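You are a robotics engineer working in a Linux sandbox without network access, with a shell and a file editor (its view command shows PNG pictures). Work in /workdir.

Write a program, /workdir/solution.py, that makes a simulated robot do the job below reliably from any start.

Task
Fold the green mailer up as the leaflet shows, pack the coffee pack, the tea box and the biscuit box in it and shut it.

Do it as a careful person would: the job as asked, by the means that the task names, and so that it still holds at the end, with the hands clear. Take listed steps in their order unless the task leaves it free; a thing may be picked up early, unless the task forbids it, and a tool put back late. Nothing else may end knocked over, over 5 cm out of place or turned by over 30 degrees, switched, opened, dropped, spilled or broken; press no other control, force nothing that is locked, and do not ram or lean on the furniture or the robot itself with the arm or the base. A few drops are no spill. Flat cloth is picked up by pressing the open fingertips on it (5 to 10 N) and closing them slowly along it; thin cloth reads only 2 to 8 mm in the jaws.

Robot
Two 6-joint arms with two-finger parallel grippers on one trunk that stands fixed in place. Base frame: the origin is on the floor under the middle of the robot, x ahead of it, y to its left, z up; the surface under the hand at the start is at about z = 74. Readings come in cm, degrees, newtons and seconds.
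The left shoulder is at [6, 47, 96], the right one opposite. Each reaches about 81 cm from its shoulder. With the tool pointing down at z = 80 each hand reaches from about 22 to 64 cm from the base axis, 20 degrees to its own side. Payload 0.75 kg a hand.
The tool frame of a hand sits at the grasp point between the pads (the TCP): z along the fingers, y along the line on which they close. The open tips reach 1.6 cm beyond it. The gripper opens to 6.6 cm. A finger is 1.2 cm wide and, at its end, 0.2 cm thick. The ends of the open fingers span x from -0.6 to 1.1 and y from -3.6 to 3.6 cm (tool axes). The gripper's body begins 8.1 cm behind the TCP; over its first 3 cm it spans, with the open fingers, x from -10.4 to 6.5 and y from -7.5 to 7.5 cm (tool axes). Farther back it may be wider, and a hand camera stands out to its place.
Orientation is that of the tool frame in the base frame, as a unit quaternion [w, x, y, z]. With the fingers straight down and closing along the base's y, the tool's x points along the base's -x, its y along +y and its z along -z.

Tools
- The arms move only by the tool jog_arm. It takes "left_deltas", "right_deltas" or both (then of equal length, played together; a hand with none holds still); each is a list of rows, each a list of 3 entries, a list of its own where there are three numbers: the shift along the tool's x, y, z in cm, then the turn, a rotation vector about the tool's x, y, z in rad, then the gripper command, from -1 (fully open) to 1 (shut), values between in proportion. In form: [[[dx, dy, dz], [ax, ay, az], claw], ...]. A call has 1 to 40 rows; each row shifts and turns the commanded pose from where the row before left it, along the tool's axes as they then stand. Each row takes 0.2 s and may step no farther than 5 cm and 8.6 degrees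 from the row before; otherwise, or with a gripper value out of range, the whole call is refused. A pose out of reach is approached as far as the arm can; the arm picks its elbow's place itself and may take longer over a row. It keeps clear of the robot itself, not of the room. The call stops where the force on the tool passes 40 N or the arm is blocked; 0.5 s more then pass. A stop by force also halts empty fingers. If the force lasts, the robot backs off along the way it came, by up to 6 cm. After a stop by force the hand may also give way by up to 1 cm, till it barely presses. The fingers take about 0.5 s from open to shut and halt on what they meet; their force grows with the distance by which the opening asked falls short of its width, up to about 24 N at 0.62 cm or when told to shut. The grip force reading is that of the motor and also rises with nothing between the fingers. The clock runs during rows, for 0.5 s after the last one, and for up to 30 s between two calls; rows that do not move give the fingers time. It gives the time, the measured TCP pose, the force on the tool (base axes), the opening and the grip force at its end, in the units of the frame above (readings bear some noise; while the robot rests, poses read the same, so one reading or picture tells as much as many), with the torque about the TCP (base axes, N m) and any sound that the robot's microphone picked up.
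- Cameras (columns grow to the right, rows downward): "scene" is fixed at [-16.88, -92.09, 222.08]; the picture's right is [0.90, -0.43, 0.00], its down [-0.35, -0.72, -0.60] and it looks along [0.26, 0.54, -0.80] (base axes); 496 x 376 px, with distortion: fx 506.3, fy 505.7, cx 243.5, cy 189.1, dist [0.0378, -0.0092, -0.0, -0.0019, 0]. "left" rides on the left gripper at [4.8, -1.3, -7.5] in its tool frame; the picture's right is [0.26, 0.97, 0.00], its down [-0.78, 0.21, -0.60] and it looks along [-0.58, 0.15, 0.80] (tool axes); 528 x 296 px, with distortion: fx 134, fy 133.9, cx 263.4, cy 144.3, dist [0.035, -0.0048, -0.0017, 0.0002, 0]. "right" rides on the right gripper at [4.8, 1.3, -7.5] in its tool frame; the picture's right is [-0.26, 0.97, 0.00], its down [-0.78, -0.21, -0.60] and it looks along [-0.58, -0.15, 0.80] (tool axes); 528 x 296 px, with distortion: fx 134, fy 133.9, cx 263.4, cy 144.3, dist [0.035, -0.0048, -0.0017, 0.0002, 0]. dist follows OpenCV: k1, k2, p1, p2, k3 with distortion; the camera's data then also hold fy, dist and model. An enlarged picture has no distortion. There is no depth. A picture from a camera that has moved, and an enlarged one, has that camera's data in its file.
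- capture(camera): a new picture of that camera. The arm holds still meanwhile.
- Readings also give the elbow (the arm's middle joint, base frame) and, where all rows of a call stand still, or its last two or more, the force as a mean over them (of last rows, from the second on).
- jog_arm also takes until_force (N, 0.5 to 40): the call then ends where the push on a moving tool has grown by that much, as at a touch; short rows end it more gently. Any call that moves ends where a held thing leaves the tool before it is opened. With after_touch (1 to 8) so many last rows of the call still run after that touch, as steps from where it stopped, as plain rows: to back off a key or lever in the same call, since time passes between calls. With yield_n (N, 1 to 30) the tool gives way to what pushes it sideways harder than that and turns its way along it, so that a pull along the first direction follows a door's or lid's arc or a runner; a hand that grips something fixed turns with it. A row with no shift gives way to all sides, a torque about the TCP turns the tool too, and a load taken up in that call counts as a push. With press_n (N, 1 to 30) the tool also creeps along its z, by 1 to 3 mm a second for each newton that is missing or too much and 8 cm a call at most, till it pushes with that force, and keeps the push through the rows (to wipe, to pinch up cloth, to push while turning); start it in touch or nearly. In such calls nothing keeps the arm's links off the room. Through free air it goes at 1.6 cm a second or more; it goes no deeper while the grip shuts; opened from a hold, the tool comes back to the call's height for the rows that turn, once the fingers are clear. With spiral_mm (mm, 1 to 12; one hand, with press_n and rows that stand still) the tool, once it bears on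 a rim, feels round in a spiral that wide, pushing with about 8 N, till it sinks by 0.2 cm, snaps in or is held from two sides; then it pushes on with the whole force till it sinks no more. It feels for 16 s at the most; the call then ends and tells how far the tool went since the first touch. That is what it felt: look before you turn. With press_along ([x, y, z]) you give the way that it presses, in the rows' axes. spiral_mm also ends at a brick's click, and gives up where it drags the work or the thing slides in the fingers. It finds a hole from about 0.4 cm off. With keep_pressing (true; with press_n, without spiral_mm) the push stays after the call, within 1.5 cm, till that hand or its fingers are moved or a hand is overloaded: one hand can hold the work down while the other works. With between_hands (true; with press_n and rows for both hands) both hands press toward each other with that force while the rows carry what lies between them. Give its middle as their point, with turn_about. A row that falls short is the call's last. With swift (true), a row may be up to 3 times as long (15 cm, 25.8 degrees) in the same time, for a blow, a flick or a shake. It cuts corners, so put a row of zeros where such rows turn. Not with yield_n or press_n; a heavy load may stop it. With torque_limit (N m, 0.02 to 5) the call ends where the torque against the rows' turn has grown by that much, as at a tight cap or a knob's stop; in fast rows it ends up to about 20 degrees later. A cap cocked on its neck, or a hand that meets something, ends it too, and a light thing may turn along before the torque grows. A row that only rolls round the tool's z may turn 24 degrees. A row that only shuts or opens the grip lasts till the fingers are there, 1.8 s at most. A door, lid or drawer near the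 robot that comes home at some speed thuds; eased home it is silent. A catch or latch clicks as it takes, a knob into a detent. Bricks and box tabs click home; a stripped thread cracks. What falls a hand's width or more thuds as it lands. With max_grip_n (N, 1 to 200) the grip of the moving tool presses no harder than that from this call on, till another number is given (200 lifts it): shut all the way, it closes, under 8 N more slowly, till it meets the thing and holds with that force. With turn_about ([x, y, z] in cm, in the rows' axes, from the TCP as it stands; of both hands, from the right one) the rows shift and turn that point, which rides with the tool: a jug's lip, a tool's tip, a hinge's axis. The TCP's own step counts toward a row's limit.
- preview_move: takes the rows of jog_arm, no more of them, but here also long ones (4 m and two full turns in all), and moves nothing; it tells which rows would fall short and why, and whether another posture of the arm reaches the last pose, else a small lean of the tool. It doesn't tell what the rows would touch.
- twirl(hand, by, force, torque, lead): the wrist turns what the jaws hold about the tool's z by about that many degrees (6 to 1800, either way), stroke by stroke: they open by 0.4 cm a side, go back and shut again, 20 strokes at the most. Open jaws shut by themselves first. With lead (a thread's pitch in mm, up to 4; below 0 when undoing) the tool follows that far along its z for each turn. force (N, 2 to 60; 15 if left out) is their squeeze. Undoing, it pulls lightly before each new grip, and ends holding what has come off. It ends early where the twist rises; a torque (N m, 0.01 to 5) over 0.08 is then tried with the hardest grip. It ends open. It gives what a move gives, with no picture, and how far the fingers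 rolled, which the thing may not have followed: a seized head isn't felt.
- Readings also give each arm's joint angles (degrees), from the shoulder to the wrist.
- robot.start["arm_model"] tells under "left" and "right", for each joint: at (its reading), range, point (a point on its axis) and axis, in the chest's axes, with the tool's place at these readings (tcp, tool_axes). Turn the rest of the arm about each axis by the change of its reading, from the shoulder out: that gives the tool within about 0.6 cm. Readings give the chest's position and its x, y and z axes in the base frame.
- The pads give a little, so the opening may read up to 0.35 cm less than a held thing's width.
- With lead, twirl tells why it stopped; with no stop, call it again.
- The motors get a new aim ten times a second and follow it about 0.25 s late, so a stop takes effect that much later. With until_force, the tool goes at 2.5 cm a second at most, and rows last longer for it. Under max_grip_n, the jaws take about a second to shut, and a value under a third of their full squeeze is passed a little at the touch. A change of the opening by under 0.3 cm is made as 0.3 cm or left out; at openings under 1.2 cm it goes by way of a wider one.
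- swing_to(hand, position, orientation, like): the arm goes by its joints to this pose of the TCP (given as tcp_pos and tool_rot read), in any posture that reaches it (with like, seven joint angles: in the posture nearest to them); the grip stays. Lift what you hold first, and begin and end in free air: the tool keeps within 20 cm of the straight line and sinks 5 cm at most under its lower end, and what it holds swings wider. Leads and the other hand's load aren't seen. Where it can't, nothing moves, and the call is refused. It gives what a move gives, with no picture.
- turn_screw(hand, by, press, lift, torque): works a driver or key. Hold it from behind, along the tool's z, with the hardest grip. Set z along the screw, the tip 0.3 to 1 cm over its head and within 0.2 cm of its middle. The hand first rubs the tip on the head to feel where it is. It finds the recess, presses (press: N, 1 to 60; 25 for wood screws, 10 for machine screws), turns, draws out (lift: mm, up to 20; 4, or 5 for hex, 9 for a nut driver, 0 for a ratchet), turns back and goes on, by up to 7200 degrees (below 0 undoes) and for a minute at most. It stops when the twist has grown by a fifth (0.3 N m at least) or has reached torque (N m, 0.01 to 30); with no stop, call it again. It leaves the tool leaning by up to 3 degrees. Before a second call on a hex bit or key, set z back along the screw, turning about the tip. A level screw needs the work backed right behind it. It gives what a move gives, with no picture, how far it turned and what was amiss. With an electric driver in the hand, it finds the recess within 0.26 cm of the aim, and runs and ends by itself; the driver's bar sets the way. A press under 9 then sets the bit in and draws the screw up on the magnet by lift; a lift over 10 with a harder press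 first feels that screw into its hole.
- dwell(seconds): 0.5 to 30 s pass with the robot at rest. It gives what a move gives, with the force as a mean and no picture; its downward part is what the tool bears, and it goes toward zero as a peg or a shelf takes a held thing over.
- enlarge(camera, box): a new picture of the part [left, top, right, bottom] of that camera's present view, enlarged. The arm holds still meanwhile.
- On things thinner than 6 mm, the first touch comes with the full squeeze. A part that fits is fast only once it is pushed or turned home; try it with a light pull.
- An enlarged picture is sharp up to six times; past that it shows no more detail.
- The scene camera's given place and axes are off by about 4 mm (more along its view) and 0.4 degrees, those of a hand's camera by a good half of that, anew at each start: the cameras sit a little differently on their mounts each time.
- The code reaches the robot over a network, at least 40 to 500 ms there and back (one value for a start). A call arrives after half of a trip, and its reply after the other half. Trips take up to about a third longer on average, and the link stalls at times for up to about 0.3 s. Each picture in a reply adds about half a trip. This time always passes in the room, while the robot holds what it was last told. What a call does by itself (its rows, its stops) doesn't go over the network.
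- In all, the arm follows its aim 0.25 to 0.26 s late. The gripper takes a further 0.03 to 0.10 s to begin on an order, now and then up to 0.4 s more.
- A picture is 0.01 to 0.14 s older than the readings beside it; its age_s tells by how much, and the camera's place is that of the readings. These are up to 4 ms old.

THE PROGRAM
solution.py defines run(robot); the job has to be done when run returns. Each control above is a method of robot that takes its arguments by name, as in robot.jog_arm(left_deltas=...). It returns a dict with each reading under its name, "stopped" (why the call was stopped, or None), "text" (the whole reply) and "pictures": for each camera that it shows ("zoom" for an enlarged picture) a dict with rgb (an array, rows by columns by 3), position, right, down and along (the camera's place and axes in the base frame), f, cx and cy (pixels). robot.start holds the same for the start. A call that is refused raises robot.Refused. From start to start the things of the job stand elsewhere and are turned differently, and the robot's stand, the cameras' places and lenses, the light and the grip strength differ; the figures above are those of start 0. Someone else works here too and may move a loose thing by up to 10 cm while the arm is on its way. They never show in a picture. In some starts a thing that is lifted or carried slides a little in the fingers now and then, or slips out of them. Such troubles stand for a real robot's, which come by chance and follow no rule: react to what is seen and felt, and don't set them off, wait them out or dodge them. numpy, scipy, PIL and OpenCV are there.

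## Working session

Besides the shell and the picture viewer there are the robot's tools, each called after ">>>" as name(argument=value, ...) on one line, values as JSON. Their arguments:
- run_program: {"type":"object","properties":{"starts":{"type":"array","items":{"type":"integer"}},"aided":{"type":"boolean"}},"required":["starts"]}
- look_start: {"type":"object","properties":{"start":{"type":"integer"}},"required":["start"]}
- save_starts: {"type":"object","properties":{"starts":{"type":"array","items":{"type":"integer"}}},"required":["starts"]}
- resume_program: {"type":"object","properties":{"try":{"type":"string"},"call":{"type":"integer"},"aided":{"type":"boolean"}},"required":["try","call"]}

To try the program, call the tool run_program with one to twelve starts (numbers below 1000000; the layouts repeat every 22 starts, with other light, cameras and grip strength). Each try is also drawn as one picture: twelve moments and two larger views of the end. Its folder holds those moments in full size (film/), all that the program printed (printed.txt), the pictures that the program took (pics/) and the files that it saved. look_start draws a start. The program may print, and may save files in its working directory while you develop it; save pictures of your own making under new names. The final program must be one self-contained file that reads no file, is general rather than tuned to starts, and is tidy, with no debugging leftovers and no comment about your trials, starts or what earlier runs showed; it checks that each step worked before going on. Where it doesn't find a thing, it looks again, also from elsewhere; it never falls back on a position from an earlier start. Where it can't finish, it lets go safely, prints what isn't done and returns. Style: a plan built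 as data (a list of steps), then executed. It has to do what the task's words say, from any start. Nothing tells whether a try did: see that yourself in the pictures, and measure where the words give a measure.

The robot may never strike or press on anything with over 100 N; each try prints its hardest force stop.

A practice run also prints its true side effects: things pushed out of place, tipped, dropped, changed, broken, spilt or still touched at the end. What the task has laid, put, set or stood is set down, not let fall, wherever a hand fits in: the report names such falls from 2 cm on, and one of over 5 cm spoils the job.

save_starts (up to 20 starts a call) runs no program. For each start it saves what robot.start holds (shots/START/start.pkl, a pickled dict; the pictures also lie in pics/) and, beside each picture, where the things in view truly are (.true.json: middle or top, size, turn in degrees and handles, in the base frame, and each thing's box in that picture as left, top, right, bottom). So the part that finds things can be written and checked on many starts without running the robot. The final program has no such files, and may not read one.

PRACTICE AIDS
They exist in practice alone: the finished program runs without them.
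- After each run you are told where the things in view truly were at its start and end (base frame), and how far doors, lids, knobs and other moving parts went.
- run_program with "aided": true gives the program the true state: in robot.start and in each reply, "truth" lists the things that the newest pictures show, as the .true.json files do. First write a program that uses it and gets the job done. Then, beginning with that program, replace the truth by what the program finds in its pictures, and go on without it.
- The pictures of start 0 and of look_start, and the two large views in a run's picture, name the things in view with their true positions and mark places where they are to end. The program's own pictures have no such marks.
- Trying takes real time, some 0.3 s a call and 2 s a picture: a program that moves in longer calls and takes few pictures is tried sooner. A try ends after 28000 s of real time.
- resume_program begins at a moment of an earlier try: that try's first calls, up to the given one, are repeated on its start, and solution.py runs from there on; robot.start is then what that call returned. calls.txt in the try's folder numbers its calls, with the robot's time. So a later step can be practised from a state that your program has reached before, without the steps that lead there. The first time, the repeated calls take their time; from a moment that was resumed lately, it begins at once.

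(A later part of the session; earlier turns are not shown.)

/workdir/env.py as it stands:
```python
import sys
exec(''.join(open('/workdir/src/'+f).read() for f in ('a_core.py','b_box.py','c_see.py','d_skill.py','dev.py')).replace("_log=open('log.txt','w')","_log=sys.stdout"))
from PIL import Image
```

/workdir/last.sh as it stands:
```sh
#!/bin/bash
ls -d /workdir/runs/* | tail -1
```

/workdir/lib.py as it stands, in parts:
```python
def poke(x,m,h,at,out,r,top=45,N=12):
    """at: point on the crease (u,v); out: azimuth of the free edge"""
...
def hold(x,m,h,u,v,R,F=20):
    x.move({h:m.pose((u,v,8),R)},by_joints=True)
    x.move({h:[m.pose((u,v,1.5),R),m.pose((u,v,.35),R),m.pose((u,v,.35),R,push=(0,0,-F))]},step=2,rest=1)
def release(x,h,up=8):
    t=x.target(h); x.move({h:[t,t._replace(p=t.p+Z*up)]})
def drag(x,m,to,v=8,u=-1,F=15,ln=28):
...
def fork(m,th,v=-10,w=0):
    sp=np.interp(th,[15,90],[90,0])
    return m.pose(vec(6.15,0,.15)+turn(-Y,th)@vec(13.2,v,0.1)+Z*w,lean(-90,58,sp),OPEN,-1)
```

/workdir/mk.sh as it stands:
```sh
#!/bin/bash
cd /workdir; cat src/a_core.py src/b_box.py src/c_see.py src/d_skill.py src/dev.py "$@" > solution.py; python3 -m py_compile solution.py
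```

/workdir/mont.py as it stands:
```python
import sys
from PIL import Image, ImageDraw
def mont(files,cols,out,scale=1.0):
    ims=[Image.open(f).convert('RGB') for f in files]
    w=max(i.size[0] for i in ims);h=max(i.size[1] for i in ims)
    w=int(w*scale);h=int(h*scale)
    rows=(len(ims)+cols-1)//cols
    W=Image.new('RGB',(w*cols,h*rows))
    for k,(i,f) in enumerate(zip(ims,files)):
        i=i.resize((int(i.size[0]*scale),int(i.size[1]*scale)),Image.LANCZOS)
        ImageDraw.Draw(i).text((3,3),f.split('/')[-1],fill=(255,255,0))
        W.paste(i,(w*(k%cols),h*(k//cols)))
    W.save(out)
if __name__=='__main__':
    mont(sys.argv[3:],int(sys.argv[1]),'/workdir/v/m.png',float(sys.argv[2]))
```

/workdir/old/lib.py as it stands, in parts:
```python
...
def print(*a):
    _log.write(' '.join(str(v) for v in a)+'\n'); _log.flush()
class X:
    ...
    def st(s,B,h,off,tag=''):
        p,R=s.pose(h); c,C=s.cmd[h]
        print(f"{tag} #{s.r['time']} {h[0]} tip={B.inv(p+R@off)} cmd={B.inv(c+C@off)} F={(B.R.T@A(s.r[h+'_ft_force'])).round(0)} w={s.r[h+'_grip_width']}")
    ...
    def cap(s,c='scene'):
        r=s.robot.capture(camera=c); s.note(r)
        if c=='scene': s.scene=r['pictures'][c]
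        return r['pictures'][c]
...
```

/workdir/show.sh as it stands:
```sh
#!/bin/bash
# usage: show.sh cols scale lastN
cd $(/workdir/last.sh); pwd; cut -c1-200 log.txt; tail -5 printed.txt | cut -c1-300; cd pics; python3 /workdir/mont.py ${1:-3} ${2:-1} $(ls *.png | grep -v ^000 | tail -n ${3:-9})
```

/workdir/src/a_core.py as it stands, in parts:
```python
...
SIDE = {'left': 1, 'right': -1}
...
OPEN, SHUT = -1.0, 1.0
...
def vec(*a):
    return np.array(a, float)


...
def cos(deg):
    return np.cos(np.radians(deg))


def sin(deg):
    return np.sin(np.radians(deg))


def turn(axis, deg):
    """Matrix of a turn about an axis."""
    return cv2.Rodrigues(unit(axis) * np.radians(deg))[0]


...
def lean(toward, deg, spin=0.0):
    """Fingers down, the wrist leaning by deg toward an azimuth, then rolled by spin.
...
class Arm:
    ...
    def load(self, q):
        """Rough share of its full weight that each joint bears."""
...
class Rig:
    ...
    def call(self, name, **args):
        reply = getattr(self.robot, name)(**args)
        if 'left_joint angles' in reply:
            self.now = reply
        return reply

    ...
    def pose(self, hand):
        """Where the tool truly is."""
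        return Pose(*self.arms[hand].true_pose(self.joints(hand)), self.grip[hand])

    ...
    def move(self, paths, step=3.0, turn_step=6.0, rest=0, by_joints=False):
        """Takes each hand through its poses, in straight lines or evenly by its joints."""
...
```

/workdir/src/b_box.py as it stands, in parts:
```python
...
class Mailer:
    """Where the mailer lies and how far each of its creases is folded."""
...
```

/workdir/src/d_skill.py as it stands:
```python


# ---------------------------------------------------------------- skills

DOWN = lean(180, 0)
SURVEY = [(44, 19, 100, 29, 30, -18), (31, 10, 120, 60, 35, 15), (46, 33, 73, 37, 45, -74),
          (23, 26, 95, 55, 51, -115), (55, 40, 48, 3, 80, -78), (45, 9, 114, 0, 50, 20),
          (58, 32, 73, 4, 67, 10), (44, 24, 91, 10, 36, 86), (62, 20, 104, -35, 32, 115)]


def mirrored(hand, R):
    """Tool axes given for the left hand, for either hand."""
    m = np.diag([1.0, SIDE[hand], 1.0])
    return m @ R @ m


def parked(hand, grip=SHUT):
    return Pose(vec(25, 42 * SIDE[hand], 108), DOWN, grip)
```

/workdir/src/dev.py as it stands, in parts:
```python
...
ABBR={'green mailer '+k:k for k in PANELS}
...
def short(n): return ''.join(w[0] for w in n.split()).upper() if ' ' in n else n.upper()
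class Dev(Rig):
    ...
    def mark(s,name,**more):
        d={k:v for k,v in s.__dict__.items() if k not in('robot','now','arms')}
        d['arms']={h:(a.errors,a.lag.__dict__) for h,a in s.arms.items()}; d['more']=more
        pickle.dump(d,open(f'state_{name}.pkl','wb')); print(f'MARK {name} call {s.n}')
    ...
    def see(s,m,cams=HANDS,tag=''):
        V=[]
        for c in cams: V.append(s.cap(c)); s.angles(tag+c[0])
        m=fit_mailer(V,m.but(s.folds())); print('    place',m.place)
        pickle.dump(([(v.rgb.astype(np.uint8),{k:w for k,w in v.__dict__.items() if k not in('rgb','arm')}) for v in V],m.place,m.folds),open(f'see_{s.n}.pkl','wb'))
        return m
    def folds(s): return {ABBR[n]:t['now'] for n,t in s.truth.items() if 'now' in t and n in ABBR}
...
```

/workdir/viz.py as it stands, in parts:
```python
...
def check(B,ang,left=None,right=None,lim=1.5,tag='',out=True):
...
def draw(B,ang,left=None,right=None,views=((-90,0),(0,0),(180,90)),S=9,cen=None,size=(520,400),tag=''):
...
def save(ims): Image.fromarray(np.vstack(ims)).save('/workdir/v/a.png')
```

View /workdir/v/m.png

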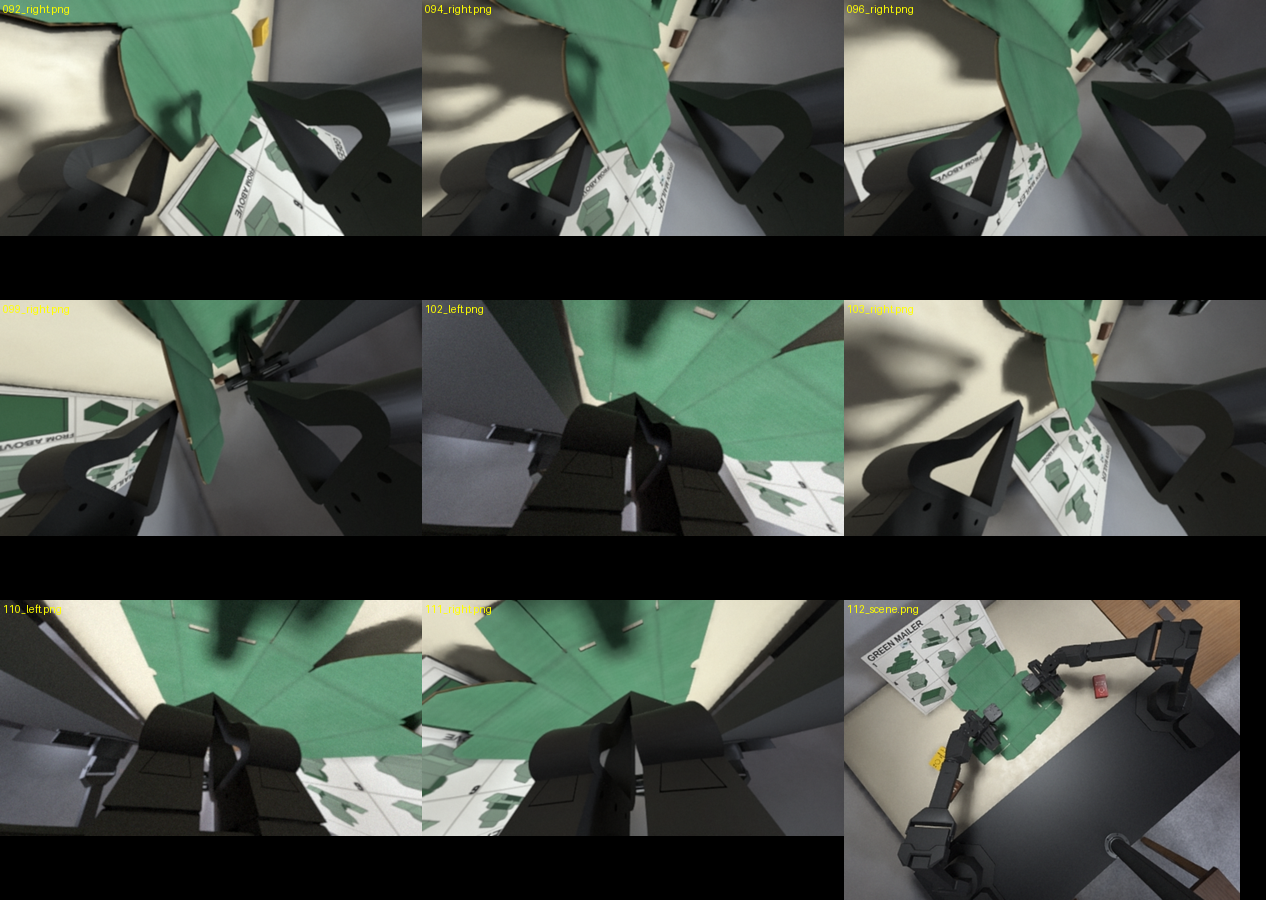

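```bash
cd /workdir && cat > e.py <<'EOF'
def main(x):
    m=Mailer(*x.load('/workdir/runs/019_start5/state_bw3.pkl')['m'],x.folds())
    hold(x,m,'left',3,19,lean(90,42)); x.st(m,'left')
    F=lambda th,v=-7.5,w=0:fork(m,th,v,w)
    x.move({'right':[F(15,-20,10),F(15,-20),F(15)]},rest=1); x.st(m,'right',-1)
    def look(tag): x.cap('right'); t=x.truth; print(tag,f"t={x.now['time']:.0f}",{k:t['green mailer '+k]['now'] for k in ('back wall','lid')},t['green mailer']['centre'],t['green mailer']['tilt'])
    def go(a,b): x.move({'right':[F(t) for t in np.linspace(a,b,int(abs(a-b)/8)+2)[1:]]},rest=1)
    look('start')
    go(15,78); look('78'); go(78,15); look('back')
    go(15,78); look('78'); x.call('dwell',seconds=25); look('held'); go(78,15); look('back'); x.call('dwell',seconds=25); look('waited')
    go(15,100); look('100'); go(100,25); look('back')
    go(25,120); look('120'); go(120,35); look('back')
    go(35,135); look('135'); go(135,45); look('back'); x.call('dwell',seconds=25); look('waited')
    x.mark('bw4',m=m.place)
EOF
./mk.sh lib.py e.py
```

```text
(no output)
```

>>> resume_program(try="019_start5", call=88, aided=true)

```text
start 5: the program ran to its end; ended at 174 s after 2 calls; force stops 0; side effects: welcome left inner is still touched; picture: runs/020_start5/film.png
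truly, at the start (base frame, cm): green mailer middle [28.8, 5.4, 74.1], turned -80.0 degrees; coffee pack middle [33.4, 35.1, 75.6], turned -163.0 degrees; green mailer inside top [29.2, 5.5, 74.3], turned -80.0 degrees; tea box middle [45.6, 30.5, 75.5], turned -164.0 degrees; biscuit box middle [27.5, -37.1, 75.3], turned -123.0 degrees; green mailer right outer wall middle [31.1, -7.9, 74.1], turned to 0.0 degrees (shut 90.0, open 0.0); green mailer right back ear middle [40.0, -5.6, 74.1], turned to 0.0 degrees (shut 90.0, open 0.0); green mailer right wall top middle [31.7, -11.3, 74.1], turned to 0.0 degrees (shut 90.0, open 0.0); green mailer right inner wall middle [32.3, -14.7, 74.1], turned to 0.0 degrees (shut 90.0, open 0.0); green mailer right front ear middle [22.0, -8.7, 74.1], turned to -0.0 degrees (shut 90.0, open 0.0); green mailer back wall middle [38.0, 7.0, 74.1], turned to -0.0 degrees (shut 90.0, open 0.0); green mailer right lid wing middle [49.1, -2.8, 74.1], turned to 0.0 degrees (shut 90.0, open 0.0); green mailer front wall middle [19.7, 3.9, 74.1], turned to 0.0 degrees (shut 90.0, open 0.0); green mailer left back ear middle [35.7, 19.5, 74.1], turned to 0.0 degrees (shut 90.0, open 0.0); green mailer lid middle [47.0, 8.5, 74.1], turned to -0.0 degrees (shut 90.0, open 0.0); green mailer left inner wall middle [25.4, 25.5, 74.1], turned to 0.0 degrees (shut 90.0, open 0.0)
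truly, at the end (base frame, cm): green mailer middle [40.5, -3.6, 74.2], turned -85.0 degrees; coffee pack middle [33.4, 35.1, 75.6], turned -163.0 degrees; green mailer inside top [40.9, -3.6, 74.3], turned -85.0 degrees; tea box middle [45.6, 30.5, 75.5], turned -164.0 degrees; biscuit box middle [27.5, -37.1, 75.3], turned -123.0 degrees; green mailer left inner wall middle [38.8, 16.7, 74.1], turned to 0.3 degrees (shut 90.0, open 0.0); green mailer left wall top middle [39.1, 13.3, 74.1], turned to -0.2 degrees (shut 90.0, open 0.0); green mailer left outer wall middle [39.4, 9.8, 74.1], turned to -0.0 degrees (shut 90.0, open 0.0); green mailer left back ear middle [48.3, 9.8, 75.5], turned to 0.1 degrees (shut 90.0, open 0.0); green mailer right outer wall middle [41.6, -17.1, 74.2], turned to 0.0 degrees (shut 90.0, open 0.0); green mailer right front ear middle [32.4, -17.0, 74.2], turned to 0.0 degrees (shut 90.0, open 0.0); green mailer left front ear middle [30.3, 8.3, 74.2], turned to 0.0 degrees (shut 90.0, open 0.0); green mailer right back ear middle [50.3, -15.6, 75.5], turned to 0.0 degrees (shut 90.0, open 0.0); green mailer right inner wall middle [42.1, -24.0, 74.2], turned to -0.0 degrees (shut 90.0, open 0.0); green mailer front wall middle [31.2, -4.4, 74.2], turned to 0.2 degrees (shut 90.0, open 0.0); green mailer left lid wing middle [56.7, 9.3, 79.7], turned to 0.2 degrees (shut 90.0, open 0.0)
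truly, parts that move: green mailer right outer wall turns from 90 (shut) to 0 (open) degrees: 0 at the start, 0 to 0.1 on the way, 0 at the end; green mailer right back ear turns from 90 (shut) to 0 (open) degrees: 0 at the start, 0 to 0 on the way, 0 at the end; green mailer right wall top turns from 90 (shut) to 0 (open) degrees: 0 at the start, 0 to 0 on the way, 0 at the end; green mailer right inner wall turns from 90 (shut) to 0 (open) degrees: 0 at the start, 0 to 0 on the way, -0 at the end; green mailer right front ear turns from 90 (shut) to 0 (open) degrees: -0 at the start, -0 to -0 on the way, 0 at the end; green mailer back wall turns from 90 (shut) to 0 (open) degrees: -0 at the start, -0 to 73.7 on the way, 26.8 at the end; green mailer right lid wing turns from 90 (shut) to 0 (open) degrees: 0 at the start, 0 to 30.1 on the way, 21.3 at the end; green mailer front wall turns from 90 (shut) to 0 (open) degrees: 0 at the start, 0 to 0.2 on the way, 0.2 at the end
```

```bash
cd /workdir && ./show.sh 4 0.7 12
```

```text
/workdir/runs/020_start5
 #90 l tip=[ 3.27 19.19  0.63] goal=[ 3.   19.    0.35] F=[ 4. -4. 22.] w=0.0
Traceback (most recent call last):
  File "solution.py", line 685, in run
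    try: main(Dev(robot))
         ~~~~^^^^^^^^^^^^
  File "solution.py", line 720, in main
    x.move({'right':[F(15,-20,10),F(15,-20),F(15)]},rest=1); x.st(m,'right',-1)
    ~~~~~~^^^^^^^^^^^^^^^^^^^^^^^^^^^^^^^^^^^^^^^^^^^^^^^^^
  File "solution.py", line 260, in move
    poses = [self.arms[h].read_pose(q) for q in leg(12)]
                                                ~~~^^^^
  File "solution.py", line 284, in straight
    qs.append(solve(p0 + (end.p - p0) * t, R0 @ turn_by(spin * t), qs[-1]))
              ~~~~~^^^^^^^^^^^^^^^^^^^^^^^^^^^^^^^^^^^^^^^^^^^^^^^^^^^^^^^
  File "solution.py", line 277, in solve
    raise Trouble(f'the {hand} hand cannot reach {np.round(p)}')
<run_path>.Trouble: the right hand cannot reach [ 60. -12.  81.]
```

```bash
cd /workdir && sed -i "s#state_bw3.pkl#state_bw2.pkl#; s#F(15,-20,10),F(15,-20),F(15)#F(15,-20),F(15)#" e.py && ./mk.sh lib.py e.py
```

```text
(no output)
```

>>> resume_program(try="019_start5", call=82, aided=true)

```text
start 5: the program ran to its end; ended at 288 s after 30 calls; force stops 0; side effects: welcome left inner is still touched; picture: runs/021_start5/film.png
truly, at the start (base frame, cm): green mailer middle [28.8, 5.4, 74.1], turned -80.0 degrees; coffee pack middle [33.4, 35.1, 75.6], turned -163.0 degrees; green mailer inside top [29.2, 5.5, 74.3], turned -80.0 degrees; tea box middle [45.6, 30.5, 75.5], turned -164.0 degrees; biscuit box middle [27.5, -37.1, 75.3], turned -123.0 degrees; green mailer right outer wall middle [31.1, -7.9, 74.1], turned to 0.0 degrees (shut 90.0, open 0.0); green mailer right back ear middle [40.0, -5.6, 74.1], turned to 0.0 degrees (shut 90.0, open 0.0); green mailer right wall top middle [31.7, -11.3, 74.1], turned to 0.0 degrees (shut 90.0, open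 0.0); green mailer right inner wall middle [32.3, -14.7, 74.1], turned to 0.0 degrees (shut 90.0, open 0.0); green mailer right front ear middle [22.0, -8.7, 74.1], turned to -0.0 degrees (shut 90.0, open 0.0); green mailer back wall middle [38.0, 7.0, 74.1], turned to -0.0 degrees (shut 90.0, open 0.0); green mailer right lid wing middle [49.1, -2.8, 74.1], turned to 0.0 degrees (shut 90.0, open 0.0); green mailer front wall middle [19.7, 3.9, 74.1], turned to 0.0 degrees (shut 90.0, open 0.0); green mailer left back ear middle [35.7, 19.5, 74.1], turned to 0.0 degrees (shut 90.0, open 0.0); green mailer lid middle [47.0, 8.5, 74.1], turned to -0.0 degrees (shut 90.0, open 0.0); green mailer left inner wall middle [25.4, 25.5, 74.1], turned to 0.0 degrees (shut 90.0, open 0.0)
truly, at the end (base frame, cm): green mailer middle [29.8, -2.1, 74.2], turned -86.0 degrees; coffee pack middle [33.4, 35.1, 75.6], turned -163.0 degrees; green mailer inside top [30.2, -2.1, 74.3], turned -86.0 degrees; tea box middle [45.6, 30.5, 75.5], turned -164.0 degrees; biscuit box middle [27.5, -37.1, 75.3], turned -123.0 degrees; green mailer left inner wall middle [28.4, 18.3, 74.1], turned to 0.8 degrees (shut 90.0, open 0.0); green mailer left wall top middle [28.6, 14.8, 74.1], turned to -0.7 degrees (shut 90.0, open 0.0); green mailer right lid wing middle [41.9, -12.7, 85.4], turned to 21.1 degrees (shut 90.0, open 0.0); green mailer lid middle [41.8, -1.3, 84.9], turned to 1.0 degrees (shut 90.0, open 0.0); green mailer left outer wall middle [28.9, 11.4, 74.2], turned to -0.0 degrees (shut 90.0, open 0.0); green mailer left back ear middle [36.5, 11.1, 76.8], turned to 0.1 degrees (shut 90.0, open 0.0); green mailer tuck flap middle [45.9, -1.0, 92.7], turned to 0.1 degrees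 (shut 90.0, open 0.0); green mailer right back ear middle [38.2, -14.3, 76.8], turned to 0.0 degrees (shut 90.0, open 0.0); green mailer back wall middle [37.5, -1.6, 76.9], turned to 60.9 degrees (shut 90.0, open 0.0); green mailer left front ear middle [19.8, 10.0, 74.2], turned to 1.0 degrees (shut 90.0, open 0.0); green mailer left lid wing middle [41.1, 10.2, 85.0], turned to 0.2 degrees (shut 90.0, open 0.0)
truly, parts that move: green mailer right outer wall turns from 90 (shut) to 0 (open) degrees: 0 at the start, 0 to 0.1 on the way, 0 at the end; green mailer right back ear turns from 90 (shut) to 0 (open) degrees: 0 at the start, 0 to 0 on the way, 0 at the end; green mailer right wall top turns from 90 (shut) to 0 (open) degrees: 0 at the start, 0 to 0 on the way, 0 at the end; green mailer right inner wall turns from 90 (shut) to 0 (open) degrees: 0 at the start, 0 to 0 on the way, -0 at the end; green mailer right front ear turns from 90 (shut) to 0 (open) degrees: -0 at the start, -0 to -0 on the way, -0 at the end; green mailer back wall turns from 90 (shut) to 0 (open) degrees: -0 at the start, -0 to 93 on the way, 60.9 at the end; green mailer right lid wing turns from 90 (shut) to 0 (open) degrees: 0 at the start, 0 to 30.1 on the way, 21.1 at the end; green mailer front wall turns from 90 (shut) to 0 (open) degrees: 0 at the start, 0 to 0.2 on the way, 0.1 at the end
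```

```bash
cd /workdir && ./show.sh 4 0.7 12
```

```text
/workdir/runs/021_start5
 #84 l tip=[ 3.41 19.07  0.59] goal=[ 3.   19.    0.35] F=[ 5. -7. 20.] w=0.0
 #85 r tip=[19.02 -7.68  3.75] goal=[18.87 -7.5   3.66] F=[-9. -4.  3.] w=6.57
start t=164 {'back wall': 26.0, 'lid': 0.1} [30.6, -2.2, 74.2] 0
78 t=169 {'back wall': 74.5, 'lid': 5.0} [30.3, -2.2, 74.6] 2
back t=173 {'back wall': 29.9, 'lid': 0.3} [30.3, -2.2, 74.2] 0
78 t=177 {'back wall': 74.7, 'lid': 4.9} [30.3, -2.2, 74.4] 1
held t=203 {'back wall': 74.0, 'lid': 4.8} [30.0, -2.1, 74.5] 1
back t=207 {'back wall': 33.7, 'lid': 0.2} [30.0, -2.2, 74.2] 0
waited t=233 {'back wall': 33.2, 'lid': 0.0} [30.0, -2.1, 74.2] 0
100 t=238 {'back wall': 93.0, 'lid': 5.4} [29.8, -2.1, 74.2] 0
back t=243 {'back wall': 40.8, 'lid': 0.7} [29.8, -2.1, 74.2] 0
120 t=248 {'back wall': 40.8, 'lid': 5.1} [29.8, -2.1, 74.2] 0
back t=253 {'back wall': 50.6, 'lid': 0.9} [29.8, -2.1, 74.2] 0
135 t=258 {'back wall': 50.6, 'lid': 4.6} [29.8, -2.1, 74.2] 0
back t=262 {'back wall': 60.9, 'lid': 1.0} [29.8, -2.1, 74.2] 0
waited t=288 {'back wall': 60.9, 'lid': 1.0} [29.8, -2.1, 74.2] 0
MARK bw4 call 112
```

```bash
cd /workdir && cat > t2.py <<'EOF'
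exec(open('viz.py').read())
m=Mailer(40,-4,0); ims=[]
hold=m.pose((3,20,0.3),lean(90,40,0))
for th in (50,60,75,90,110,130,150,172):
    tip=vec(6.15,0,.15)+turn(-Y,th)@vec(9.5,-7.5,-0.4)
    P=m.pose(tip,lean(np.interp(th,[50,120],[-75,-90]),np.interp(th,[75,150],[55,25]),0))
    f={'back wall':max(th,60),'lid':2,'right wing':21}
    check(m,f,hold,P,tag=f'{th}',lim=2.0)
    if th in(60,172,): ims.append(draw(m,f,hold,P))
save(ims)
EOF
python3 t2.py | sed 's/l.fing[^;]*; //g'
```

```text
50 l:q=[  25.   39.  106.   69.   38. -123.]; r:q=[  20.   55.   64.   60.   70. -112.]; r.fing+-LID -0.1; r.fing+-RW -0.1; r.fing--LID 0.7; r.fing--RW 0.6; r.rail-RW 0.2; HH (99,)
60 l:q=[  25.   39.  106.   69.   38. -123.]; r:q=[  20.   50.   71.   62.   67. -113.]; r.fing+-LID -0.1; r.fing+-RW -0.1; r.fing--LID -0.1; r.fing--RW -0.1; r.rail-RW 0.3; HH (99,)
75 l:q=[  25.   39.  106.   69.   38. -123.]; r:q=[  22.   44.   82.   66.   62. -116.]; r.fing+-LID -0.1; r.fing+-RW -0.1; r.fing--LID -0.1; r.fing--RW -0.0; r.rail-RW 0.6; r.d405-FLAP 1.4; HH (99,)
90 l:q=[  25.   39.  106.   69.   38. -123.]; r:q=[  25.   37.   91.   62.   54. -112.]; r.fing+-LID -0.1; r.fing+-RW -0.1; r.fing--LID 0.3; r.fing--RW 0.6; r.rail-RW 0.8; r.d405-FLAP 0.6; HH (99,)
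110 l:q=[  25.   39.  106.   69.   38. -123.]; r:q=[  30.   30.   99.   56.   44. -102.]; r.fing+-LID -0.1; r.fing+-FLAP 1.6; r.fing+-RW -0.1; r.fing--LID 0.2; r.fing--RW 0.6; r.rail-RW 1.7; HH (99,)
130 l:q=[  25.   39.  106.   69.   38. -123.]; r:q=[ 35.  28. 103.  46.  38. -90.]; r.fing+-LID 0.0; r.fing+-RW 0.3; r.fing--LID 0.1; r.fing--RW 0.8; HH (99,)
150 l:q=[  25.   39.  106.   69.   38. -123.]; r:q=[ 40.  29. 104.  34.  35. -77.]; r.fing+-LID 0.0; r.fing+-RW 0.8; r.fing--LID 0.1; r.fing--RW 0.9; HH (99,)
172 l:q=[  25.   39.  106.   69.   38. -123.]; r:q=[ 41.  32. 107.  40.  30. -82.]; r.fing+-FLOOR 1.3; r.fing+-LID 0.1; r.fing+-RW 0.9; r.fing--FLOOR 1.3; r.fing--LID 0.1; r.fing--RW 1.0; HH (99,)
```

```bash
cd /workdir && cat >> lib.py <<'EOF'
def flatpush(m,th,v=None,w=0):
    v=np.interp(th,[90,130],[-9.3,-7]) if v is None else v
    return m.pose(vec(6.15,0,.15)+turn(-Y,th)@vec(9.5,v,-0.3)+Z*w,lean(-90,np.interp(th,[90,150],[55,25]),0))
def look(x,tag,names,cam='scene'):
    x.cap(cam); t=x.truth; f=x.folds()
    print(tag,f"#{x.n} t={x.now['time']:.0f}",{short(k):(f[k] if any(ABBR.get(n)==k for n in x.seen) else f'({f.get(k)})') for k in names},t['green mailer']['centre'],t['green mailer']['yaw']+90,t['green mailer']['tilt'])
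EOF
cat > e.py <<'EOF'
def main(x):
    m=Mailer(*x.load('/workdir/runs/021_start5/state_bw4.pkl')['m'],x.folds())
    x.move({'right':fork(m,45,-20)}); release(x,'left',10); release(x,'right',5); m=x.see(m)
    m=drag(x,m,(40,-4,0),v=13.5,u=-1,F=8); m=x.see(m)
    x.mark('bw5',m=m.place)
    hold(x,m,'left',3,20,lean(90,40)); x.st(m,'left')
    F=lambda *a:flatpush(m,*a)
    x.move({'right':F(45,-20,3)},by_joints=True)
    x.move({'right':[F(45,-18),F(45)]},rest=1); x.st(m,'right')
    def go(a,b): x.move({'right':[F(t) for t in np.linspace(a,b,int(abs(a-b)/8)+2)[1:]]},rest=1); x.st(m,'right')
    N=['back wall','lid','right wing']
    for a,b in ((45,90),(90,130),(130,160),(160,172)):
        go(a,b); look(x,b,N)
    go(172,130); go(130,65); look(x,'back',N); x.call('dwell',seconds=20);  look(x,'waited',N)
    x.mark('bw6',m=m.place)
EOF
./mk.sh lib.py e.py
```

```text
(no output)
```

>>> resume_program(try="021_start5", call=112, aided=true)

```text
start 5: the program ran to its end; ended at 348 s after 28 calls; force stops 0; side effects: welcome left inner is still touched; picture: runs/022_start5/film.png
truly, at the start (base frame, cm): green mailer middle [28.8, 5.4, 74.1], turned -80.0 degrees; coffee pack middle [33.4, 35.1, 75.6], turned -163.0 degrees; green mailer inside top [29.2, 5.5, 74.3], turned -80.0 degrees; tea box middle [45.6, 30.5, 75.5], turned -164.0 degrees; biscuit box middle [27.5, -37.1, 75.3], turned -123.0 degrees; green mailer right outer wall middle [31.1, -7.9, 74.1], turned to 0.0 degrees (shut 90.0, open 0.0); green mailer right back ear middle [40.0, -5.6, 74.1], turned to 0.0 degrees (shut 90.0, open 0.0); green mailer right wall top middle [31.7, -11.3, 74.1], turned to 0.0 degrees (shut 90.0, open 0.0); green mailer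 right inner wall middle [32.3, -14.7, 74.1], turned to 0.0 degrees (shut 90.0, open 0.0); green mailer right front ear middle [22.0, -8.7, 74.1], turned to -0.0 degrees (shut 90.0, open 0.0); green mailer back wall middle [38.0, 7.0, 74.1], turned to -0.0 degrees (shut 90.0, open 0.0); green mailer right lid wing middle [49.1, -2.8, 74.1], turned to 0.0 degrees (shut 90.0, open 0.0); green mailer front wall middle [19.7, 3.9, 74.1], turned to 0.0 degrees (shut 90.0, open 0.0); green mailer left back ear middle [35.7, 19.5, 74.1], turned to 0.0 degrees (shut 90.0, open 0.0); green mailer lid middle [47.0, 8.5, 74.1], turned to -0.0 degrees (shut 90.0, open 0.0); green mailer left inner wall middle [25.4, 25.5, 74.1], turned to 0.0 degrees (shut 90.0, open 0.0)
truly, at the end (base frame, cm): green mailer middle [38.6, -3.4, 74.2], turned -89.0 degrees; coffee pack middle [33.4, 35.1, 75.6], turned -163.0 degrees; green mailer inside top [39.0, -3.4, 74.3], turned -89.0 degrees; tea box middle [45.6, 30.5, 75.5], turned -164.0 degrees; biscuit box middle [27.5, -37.1, 75.3], turned -123.0 degrees; green mailer left inner wall middle [38.3, 17.0, 74.1], turned to 0.6 degrees (shut 90.0, open 0.0); green mailer left wall top middle [38.4, 13.6, 74.1], turned to -0.5 degrees (shut 90.0, open 0.0); green mailer right lid wing middle [43.6, -14.8, 86.1], turned to 15.3 degrees (shut 90.0, open 0.0); green mailer right back ear middle [45.7, -16.0, 77.1], turned to -6.0 degrees (shut 90.0, open 0.0); green mailer left outer wall middle [38.4, 10.1, 74.2], turned to -0.1 degrees (shut 90.0, open 0.0); green mailer left back ear middle [45.3, 9.4, 77.1], turned to -6.0 degrees (shut 90.0, open 0.0); green mailer lid middle [44.1, -3.3, 86.2], turned to 23.4 degrees (shut 90.0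, open 0.0); green mailer back wall middle [45.2, -3.3, 77.3], turned to 82.1 degrees (shut 90.0, open 0.0); green mailer left lid wing middle [43.9, 8.2, 86.3], turned to 0.2 degrees (shut 90.0, open 0.0); green mailer right outer wall middle [38.8, -16.9, 74.2], turned to 0.0 degrees (shut 90.0, open 0.0); green mailer left front ear middle [29.3, 9.2, 74.2], turned to 1.2 degrees (shut 90.0, open 0.0)
truly, parts that move: green mailer right outer wall turns from 90 (shut) to 0 (open) degrees: 0 at the start, -0.8 to 0.3 on the way, 0 at the end; green mailer right back ear turns from 90 (shut) to 0 (open) degrees: 0 at the start, -16.8 to 0.3 on the way, -6 at the end; green mailer right wall top turns from 90 (shut) to 0 (open) degrees: 0 at the start, 0 to 0.6 on the way, 0.4 at the end; green mailer right inner wall turns from 90 (shut) to 0 (open) degrees: 0 at the start, 0 to 0 on the way, -0 at the end; green mailer right front ear turns from 90 (shut) to 0 (open) degrees: -0 at the start, -0 to 0.1 on the way, -0 at the end; green mailer back wall turns from 90 (shut) to 0 (open) degrees: -0 at the start, -0 to 144.9 on the way, 82.1 at the end; green mailer right lid wing turns from 90 (shut) to 0 (open) degrees: 0 at the start, 0 to 29.9 on the way, 15.3 at the end; green mailer front wall turns from 90 (shut) to 0 (open) degrees: 0 at the start, 0 to 0.1 on the way, 0.1 at the end
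```

```bash
cd /workdir && ./show.sh 3 0.9 6
```

```text
/workdir/runs/022_start5
    l  M=[29.8, -2.1] 4 RW=18 LFE=1 BW=57
    r  M=[29.8, -2.1] 4
    place [30.06 -2.34  3.38]
 #119 l tip=[-1.12 13.69  0.44] goal=[-1.   13.5   0.35] F=[-2.  2. 17.] w=0.0
 #119 r tip=[ -0.96 -13.52   0.5 ] goal=[ -1.   -13.5    0.35] F=[ 1. -2. 14.] w=0.0
 #120 l tip=[-1.3  13.48  0.42] goal=[-1.   13.5   0.35] F=[-11.   6.  14.] w=0.0
 #120 r tip=[ -1.4  -13.25   0.51] goal=[ -1.   -13.5    0.35] F=[-11.  -3.  15.] w=0.0
    l  M=[38.8, -3.3] 1
    r  M=[38.8, -3.3] 1
    place [39.09 -3.7   0.86]
MARK bw5 call 123
 #125 l tip=[ 3.33 20.22  0.56] goal=[ 3.   20.    0.35] F=[ 4. -0. 24.] w=0.0
 #127 r tip=[13.23 -9.85  6.6 ] goal=[13.08 -9.3   6.66] F=[-8. -4.  3.] w=0.0
 #128 r tip=[ 6.63 -9.56  9.5 ] goal=[ 6.45 -9.3   9.65] F=[ 8.  2. -5.] w=0.0
90 #129 t=316 {'BW': 86.4, 'LID': 0.1, 'RW': 29.9} [38.8, -3.3, 75.8] 1.0 6
 #130 r tip=[ 0.73 -7.21  7.84] goal=[ 0.27 -7.    7.62] F=[ 6.  2. -0.] w=0.0
130 #131 t=319 {'BW': 126.6, 'LID': 2.1, 'RW': 21.3} [38.6, -3.4, 74.2] 1.0 0
 #132 r tip=[-1.6  -7.01  4.58] goal=[-2.67 -7.    3.68] F=[ 7.  0. 10.] w=0.0
160 #133 t=321 {'BW': 140.8, 'LID': 36.9, 'RW': 21.3} [38.6, -3.4, 74.1] 1.0 0
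 #134 r tip=[-1.86 -7.    3.43] goal=[-3.22 -7.    1.77] F=[ 2. -8. 21.] w=0.0
172 #135 t=322 {'BW': 144.9, 'LID': 48.7, 'RW': 12.4} [38.6, -3.4, 74.1] 1.0 0
 #136 r tip=[ 0.35 -7.05  7.6 ] goal=[ 0.27 -7.    7.62] F=[ 5.  3. -4.] w=0.0
 #137 r tip=[10.53 -9.46  8.72] goal=[10.44 -9.3   8.63] F=[-9. -2.  2.] w=0.0
back #138 t=327 {'BW': 82.1, 'LID': 23.4, 'RW': 15.3} [38.6, -3.4, 74.2] 1.0 0
waited #140 t=348 {'BW': 82.1, 'LID': 23.4, 'RW': 15.3} [38.6, -3.4, 74.2] 1.0 0
MARK bw6 call 140
```

View /workdir/v/m.png

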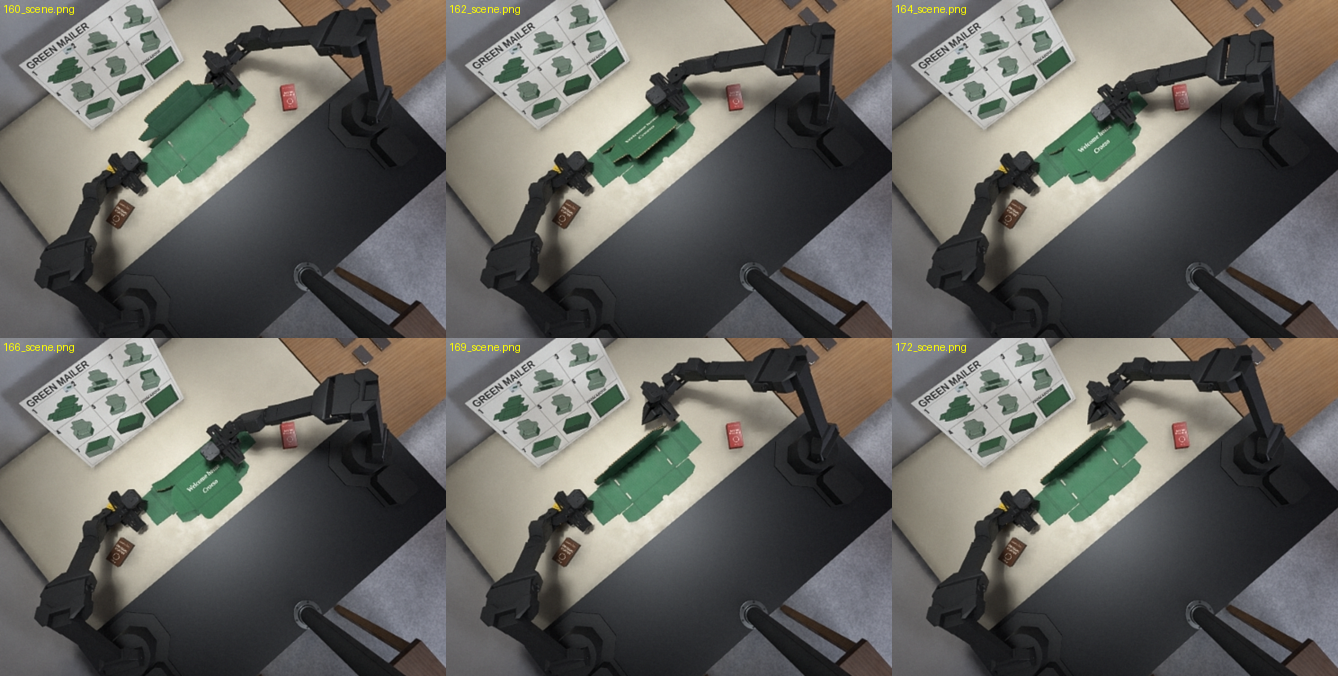

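```bash
cd /workdir && cat > e.py <<'EOF'
def main(x):
    m=Mailer(*x.load('/workdir/runs/022_start5/state_bw5.pkl')['m'],x.folds())
    hold(x,m,'left',3,20,lean(90,40)); x.st(m,'left')
    F=lambda *a:flatpush(m,*a)
    x.move({'right':F(45,-20,3)},by_joints=True)
    x.move({'right':[F(45,-18),F(45)]},rest=1); x.st(m,'right')
    def go(a,b): x.move({'right':[F(t) for t in np.linspace(a,b,int(abs(a-b)/8)+2)[1:]]},rest=1)
    N=['back wall','lid','right back ear']
    go(45,136); look(x,136,N); go(136,55); look(x,'back',N)
    for T in (10,20,60):
        go(55,136)
        for i in range(T//10): x.call('dwell',seconds=10)
        look(x,f'held {T}',N); go(136,55); look(x,'back',N)
    go(55,130)
    # press on the wall itself
    G=lambda th,w=0,push=0:m.pose(vec(6.15,0,.15)+turn(-Y,th)@vec(5,-5,-0.25)+Z*w,lean(-90,25,0),push=turn(-Y,th)@vec(0,0,push))
    x.move({'right':[G(130)]},rest=1); look(x,'wall',N)
    x.move({'right':[G(140),G(145,0,5)]},rest=1); look(x,'wall 5',N); x.st(m,'right')
    x.move({'right':[G(150,0,10)]},rest=1); look(x,'wall 10',N); x.st(m,'right')
    x.move({'right':[G(130),F(130)]}); go(130,55); look(x,'back',N)
EOF
./mk.sh lib.py e.py
```

```text
(no output)
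```

>>> resume_program(try="022_start5", call=123, aided=true)

```text
start 5: the program ran to its end; ended at 448 s after 39 calls; force stops 0; side effects: welcome left inner is still touched; picture: runs/023_start5/film.png
truly, at the start (base frame, cm): green mailer middle [28.8, 5.4, 74.1], turned -80.0 degrees; coffee pack middle [33.4, 35.1, 75.6], turned -163.0 degrees; green mailer inside top [29.2, 5.5, 74.3], turned -80.0 degrees; tea box middle [45.6, 30.5, 75.5], turned -164.0 degrees; biscuit box middle [27.5, -37.1, 75.3], turned -123.0 degrees; green mailer right outer wall middle [31.1, -7.9, 74.1], turned to 0.0 degrees (shut 90.0, open 0.0); green mailer right back ear middle [40.0, -5.6, 74.1], turned to 0.0 degrees (shut 90.0, open 0.0); green mailer right wall top middle [31.7, -11.3, 74.1], turned to 0.0 degrees (shut 90.0, open 0.0); green mailer right inner wall middle [32.3, -14.7, 74.1], turned to 0.0 degrees (shut 90.0, open 0.0); green mailer right front ear middle [22.0, -8.7, 74.1], turned to -0.0 degrees (shut 90.0, open 0.0); green mailer back wall middle [38.0, 7.0, 74.1], turned to -0.0 degrees (shut 90.0, open 0.0); green mailer right lid wing middle [49.1, -2.8, 74.1], turned to 0.0 degrees (shut 90.0, open 0.0); green mailer front wall middle [19.7, 3.9, 74.1], turned to 0.0 degrees (shut 90.0, open 0.0); green mailer left back ear middle [35.7, 19.5, 74.1], turned to 0.0 degrees (shut 90.0, open 0.0); green mailer lid middle [47.0, 8.5, 74.1], turned to -0.0 degrees (shut 90.0, open 0.0); green mailer left inner wall middle [25.4, 25.5, 74.1], turned to 0.0 degrees (shut 90.0, open 0.0)
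truly, at the end (base frame, cm): green mailer middle [40.3, -3.0, 74.2], turned -86.0 degrees; coffee pack middle [33.4, 35.1, 75.6], turned -163.0 degrees; green mailer inside top [40.7, -2.9, 74.3], turned -86.0 degrees; tea box middle [45.6, 30.5, 75.5], turned -164.0 degrees; biscuit box middle [27.5, -37.1, 75.3], turned -123.0 degrees; green mailer left inner wall middle [38.7, 17.4, 74.1], turned to 0.7 degrees (shut 90.0, open 0.0); green mailer right lid wing middle [48.1, -13.8, 86.5], turned to 21.3 degrees (shut 90.0, open 0.0); green mailer left wall top middle [39.0, 14.0, 74.1], turned to -0.4 degrees (shut 90.0, open 0.0); green mailer right back ear middle [48.1, -15.1, 77.1], turned to -6.1 degrees (shut 90.0, open 0.0); green mailer left outer wall middle [39.3, 10.5, 74.2], turned to -0.3 degrees (shut 90.0, open 0.0); green mailer left back ear middle [46.2, 10.3, 77.1], turned to -6.1 degrees (shut 90.0, open 0.0); green mailer lid middle [48.0, -2.4, 86.4], turned to 1.4 degrees (shut 90.0, open 0.0); green mailer back wall middle [46.9, -2.4, 77.3], turned to 81.9 degrees (shut 90.0, open 0.0); green mailer right outer wall middle [41.3, -16.4, 74.2], turned to 0.1 degrees (shut 90.0, open 0.0); green mailer right wall top middle [41.6, -19.9, 74.2], turned to 0.2 degrees (shut 90.0, open 0.0); green mailer left lid wing middle [47.1, 9.1, 86.5], turned to 0.1 degrees (shut 90.0, open 0.0)
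truly, parts that move: green mailer right outer wall turns from 90 (shut) to 0 (open) degrees: 0 at the start, -0.8 to 0.2 on the way, 0.1 at the end; green mailer right back ear turns from 90 (shut) to 0 (open) degrees: 0 at the start, -17.5 to 0.2 on the way, -6.1 at the end; green mailer right wall top turns from 90 (shut) to 0 (open) degrees: 0 at the start, 0 to 0.6 on the way, 0.2 at the end; green mailer right inner wall turns from 90 (shut) to 0 (open) degrees: 0 at the start, 0 to 0 on the way, -0 at the end; green mailer right front ear turns from 90 (shut) to 0 (open) degrees: -0 at the start, -0 to 0.1 on the way, 0.1 at the end; green mailer back wall turns from 90 (shut) to 0 (open) degrees: -0 at the start, -0 to 145 on the way, 81.9 at the end; green mailer right lid wing turns from 90 (shut) to 0 (open) degrees: 0 at the start, 0 to 25.2 on the way, 21.3 at the end; green mailer front wall turns from 90 (shut) to 0 (open) degrees: 0 at the start, 0 to 0 on the way, 0 at the end
```

```bash
cd /workdir && ./show.sh 3 0.9 6
```

```text
/workdir/runs/023_start5
 #125 l tip=[ 3.29 20.15  0.52] goal=[ 3.   20.    0.35] F=[ 4. -2. 23.] w=0.0
 #127 r tip=[13.2 -9.8  6.5] goal=[13.08 -9.3   6.66] F=[-8. -4.  2.] w=0.0
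136 #129 t=317 {'BW': 132.4, 'LID': 2.2, 'RBE': 0.2} [38.7, -3.4, 74.2] 1.0 0
back #131 t=321 {'BW': 69.4, 'LID': 1.3, 'RBE': 0.2} [38.7, -3.4, 74.2] 1.0 0
held 10 #134 t=335 {'BW': 132.2, 'LID': 2.2, 'RBE': 0.1} [38.6, -3.4, 74.2] 1.0 0
back #136 t=338 {'BW': 74.9, 'LID': 1.3, 'RBE': 0.1} [38.6, -3.4, 74.2] 1.0 0
held 20 #140 t=362 {'BW': 131.7, 'LID': 1.8, 'RBE': 0.1} [38.6, -3.4, 74.2] 1.0 0
back #142 t=366 {'BW': 75.7, 'LID': 1.3, 'RBE': 0.1} [38.6, -3.4, 74.2] 1.0 0
held 60 #150 t=432 {'BW': 129.3, 'LID': 1.9, 'RBE': 0.1} [38.5, -3.4, 74.2] 0.0 0
back #152 t=436 {'BW': 75.7, 'LID': 1.3, 'RBE': 0.1} [38.5, -3.4, 74.2] 0.0 0
wall #155 t=440 {'BW': 135.8, 'LID': -5.3, 'RBE': -1.2} [40.8, -3.0, 74.2] 6.0 0
wall 5 #157 t=442 {'BW': 141.7, 'LID': -9.8, 'RBE': -8.9} [40.8, -2.9, 74.1] 6.0 0
 #157 r tip=[ 3.67 -6.25  4.61] goal=[ 2.2  -5.    3.22] F=[  1. -23.  26.] w=0.0
wall 10 #159 t=443 {'BW': 145.0, 'LID': -13.2, 'RBE': -17.5} [40.8, -2.9, 74.1] 6.0 0
 #159 r tip=[ 3.41 -6.26  4.28] goal=[ 1.94 -5.    2.87] F=[ -0. -24.  26.] w=0.0
back #162 t=448 {'BW': 81.9, 'LID': 1.4, 'RBE': -6.1} [40.3, -3.0, 74.2] 4.0 0
```

```bash
cd /workdir && cat >> lib.py <<'EOF'
def arc(m,h,at,out,R=None):
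    """E(th,r): lower fingertip behind a panel hinged at `at`, whose free edge points to azimuth out."""
    d=vec(cos(out),sin(out),0); c=vec(*at,.15); R0=lean(out,22,-90*SIDE[h])
    def E(th,r,N=0,up=0,dw=0,R=R0,grip=OPEN,back=0.1):
        a,n=d*cos(th)+Z*sin(th),Z*cos(th)-d*sin(th)
        return m.pose(c+a*r-n*back+Z*dw,R,grip,SIDE[h],-N*a+up*n)
    return E
def bite(x,m,h,E,r,N):
    r+=0.1
    x.move({h:E(0,r+.8,dw=6)},by_joints=True)
    x.move({h:[E(0,r+.8,dw=1),E(0,r+.8),E(0,r+.8,0,-2)]},step=1.5,rest=1); x.st(m,h,SIDE[h])
    x.move({h:[E(0,r,0,-2),E(0,r,N,-2)]},step=0.3,rest=1); x.st(m,h,SIDE[h])
    x.move({h:[E(t,r,N,2*(t>0),back=0) for t in np.linspace(0,40,8)]},step=0.4,rest=1); x.st(m,h,SIDE[h])
EOF
cat > e.py <<'EOF'
def main(x):
    m=Mailer(*x.load('/workdir/runs/012_start5/state_drag.pkl')['m'])
    m=x.see(m)
    hold(x,m,'left',19.8,5,lean(90,20))
    poke(x,m,'right',(19.8,-9.18),-90,5.37)
    release(x,'left'); m=x.see(m)
    hold(x,m,'left',3,19.5,lean(90,40)); x.st(m,'left')
    F=lambda *a:fork(m,*a)
    x.move({'right':[F(0,-16,5),F(0,-16,1),F(0,-16)]},rest=1)
    x.move({'right':F(0)},step=1,rest=1); x.st(m,'right',-1)
    N=['back wall','lid','right wing']
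    def go(a,b): x.move({'right':[F(t) for t in np.linspace(a,b,int(abs(a-b)/8)+2)[1:]]},rest=1)
    for a,b in ((0,20),(20,50),(50,100),(100,135),(135,146)):
        go(a,b); look(x,b,N); x.st(m,'right',-1)
    x.call('dwell',seconds=15); look(x,'held',N)
    go(146,70); x.move({'right':[F(70,-19)]}); look(x,'back',N)
    release(x,'left',10); m=x.see(m)
    m=drag(x,m,(42,-4,0),v=13.5,u=-1,F=8); m=x.see(m)
    x.mark('bw',m=m.place)
    hold(x,m,'left',2.5,12.5,lean(90,45)); x.st(m,'left')
    E=arc(m,'right',(-6.15,4.5),180); N=['front wall','left front ear']
    bite(x,m,'right',E,6.3,8); look(x,'bite',N,'right')
    x.move({'right':[E(50,6.0,6,2),E(60,5.6,3,1),E(70,5.2,0,1),E(80,5),E(90,5)]},step=0.6,rest=1); look(x,'90',N,'right'); x.st(m,'right',-1)
    x.move({'right':[E(t,5,back=.2) for t in (100,110,120,130,138)]},step=0.6,rest=1); look(x,'138',N,'right'); x.st(m,'right',-1)
    x.call('dwell',seconds=15); look(x,'held',N)
    x.move({'right':[E(t,5) for t in (120,100,80,65)]+[E(65,5,dw=8)]}); look(x,'back',N,'right')
    release(x,'left',10); m=x.see(m)
    x.mark('fw',m=m.place)
EOF
./mk.sh lib.py e.py
```

```text
(no output)
```

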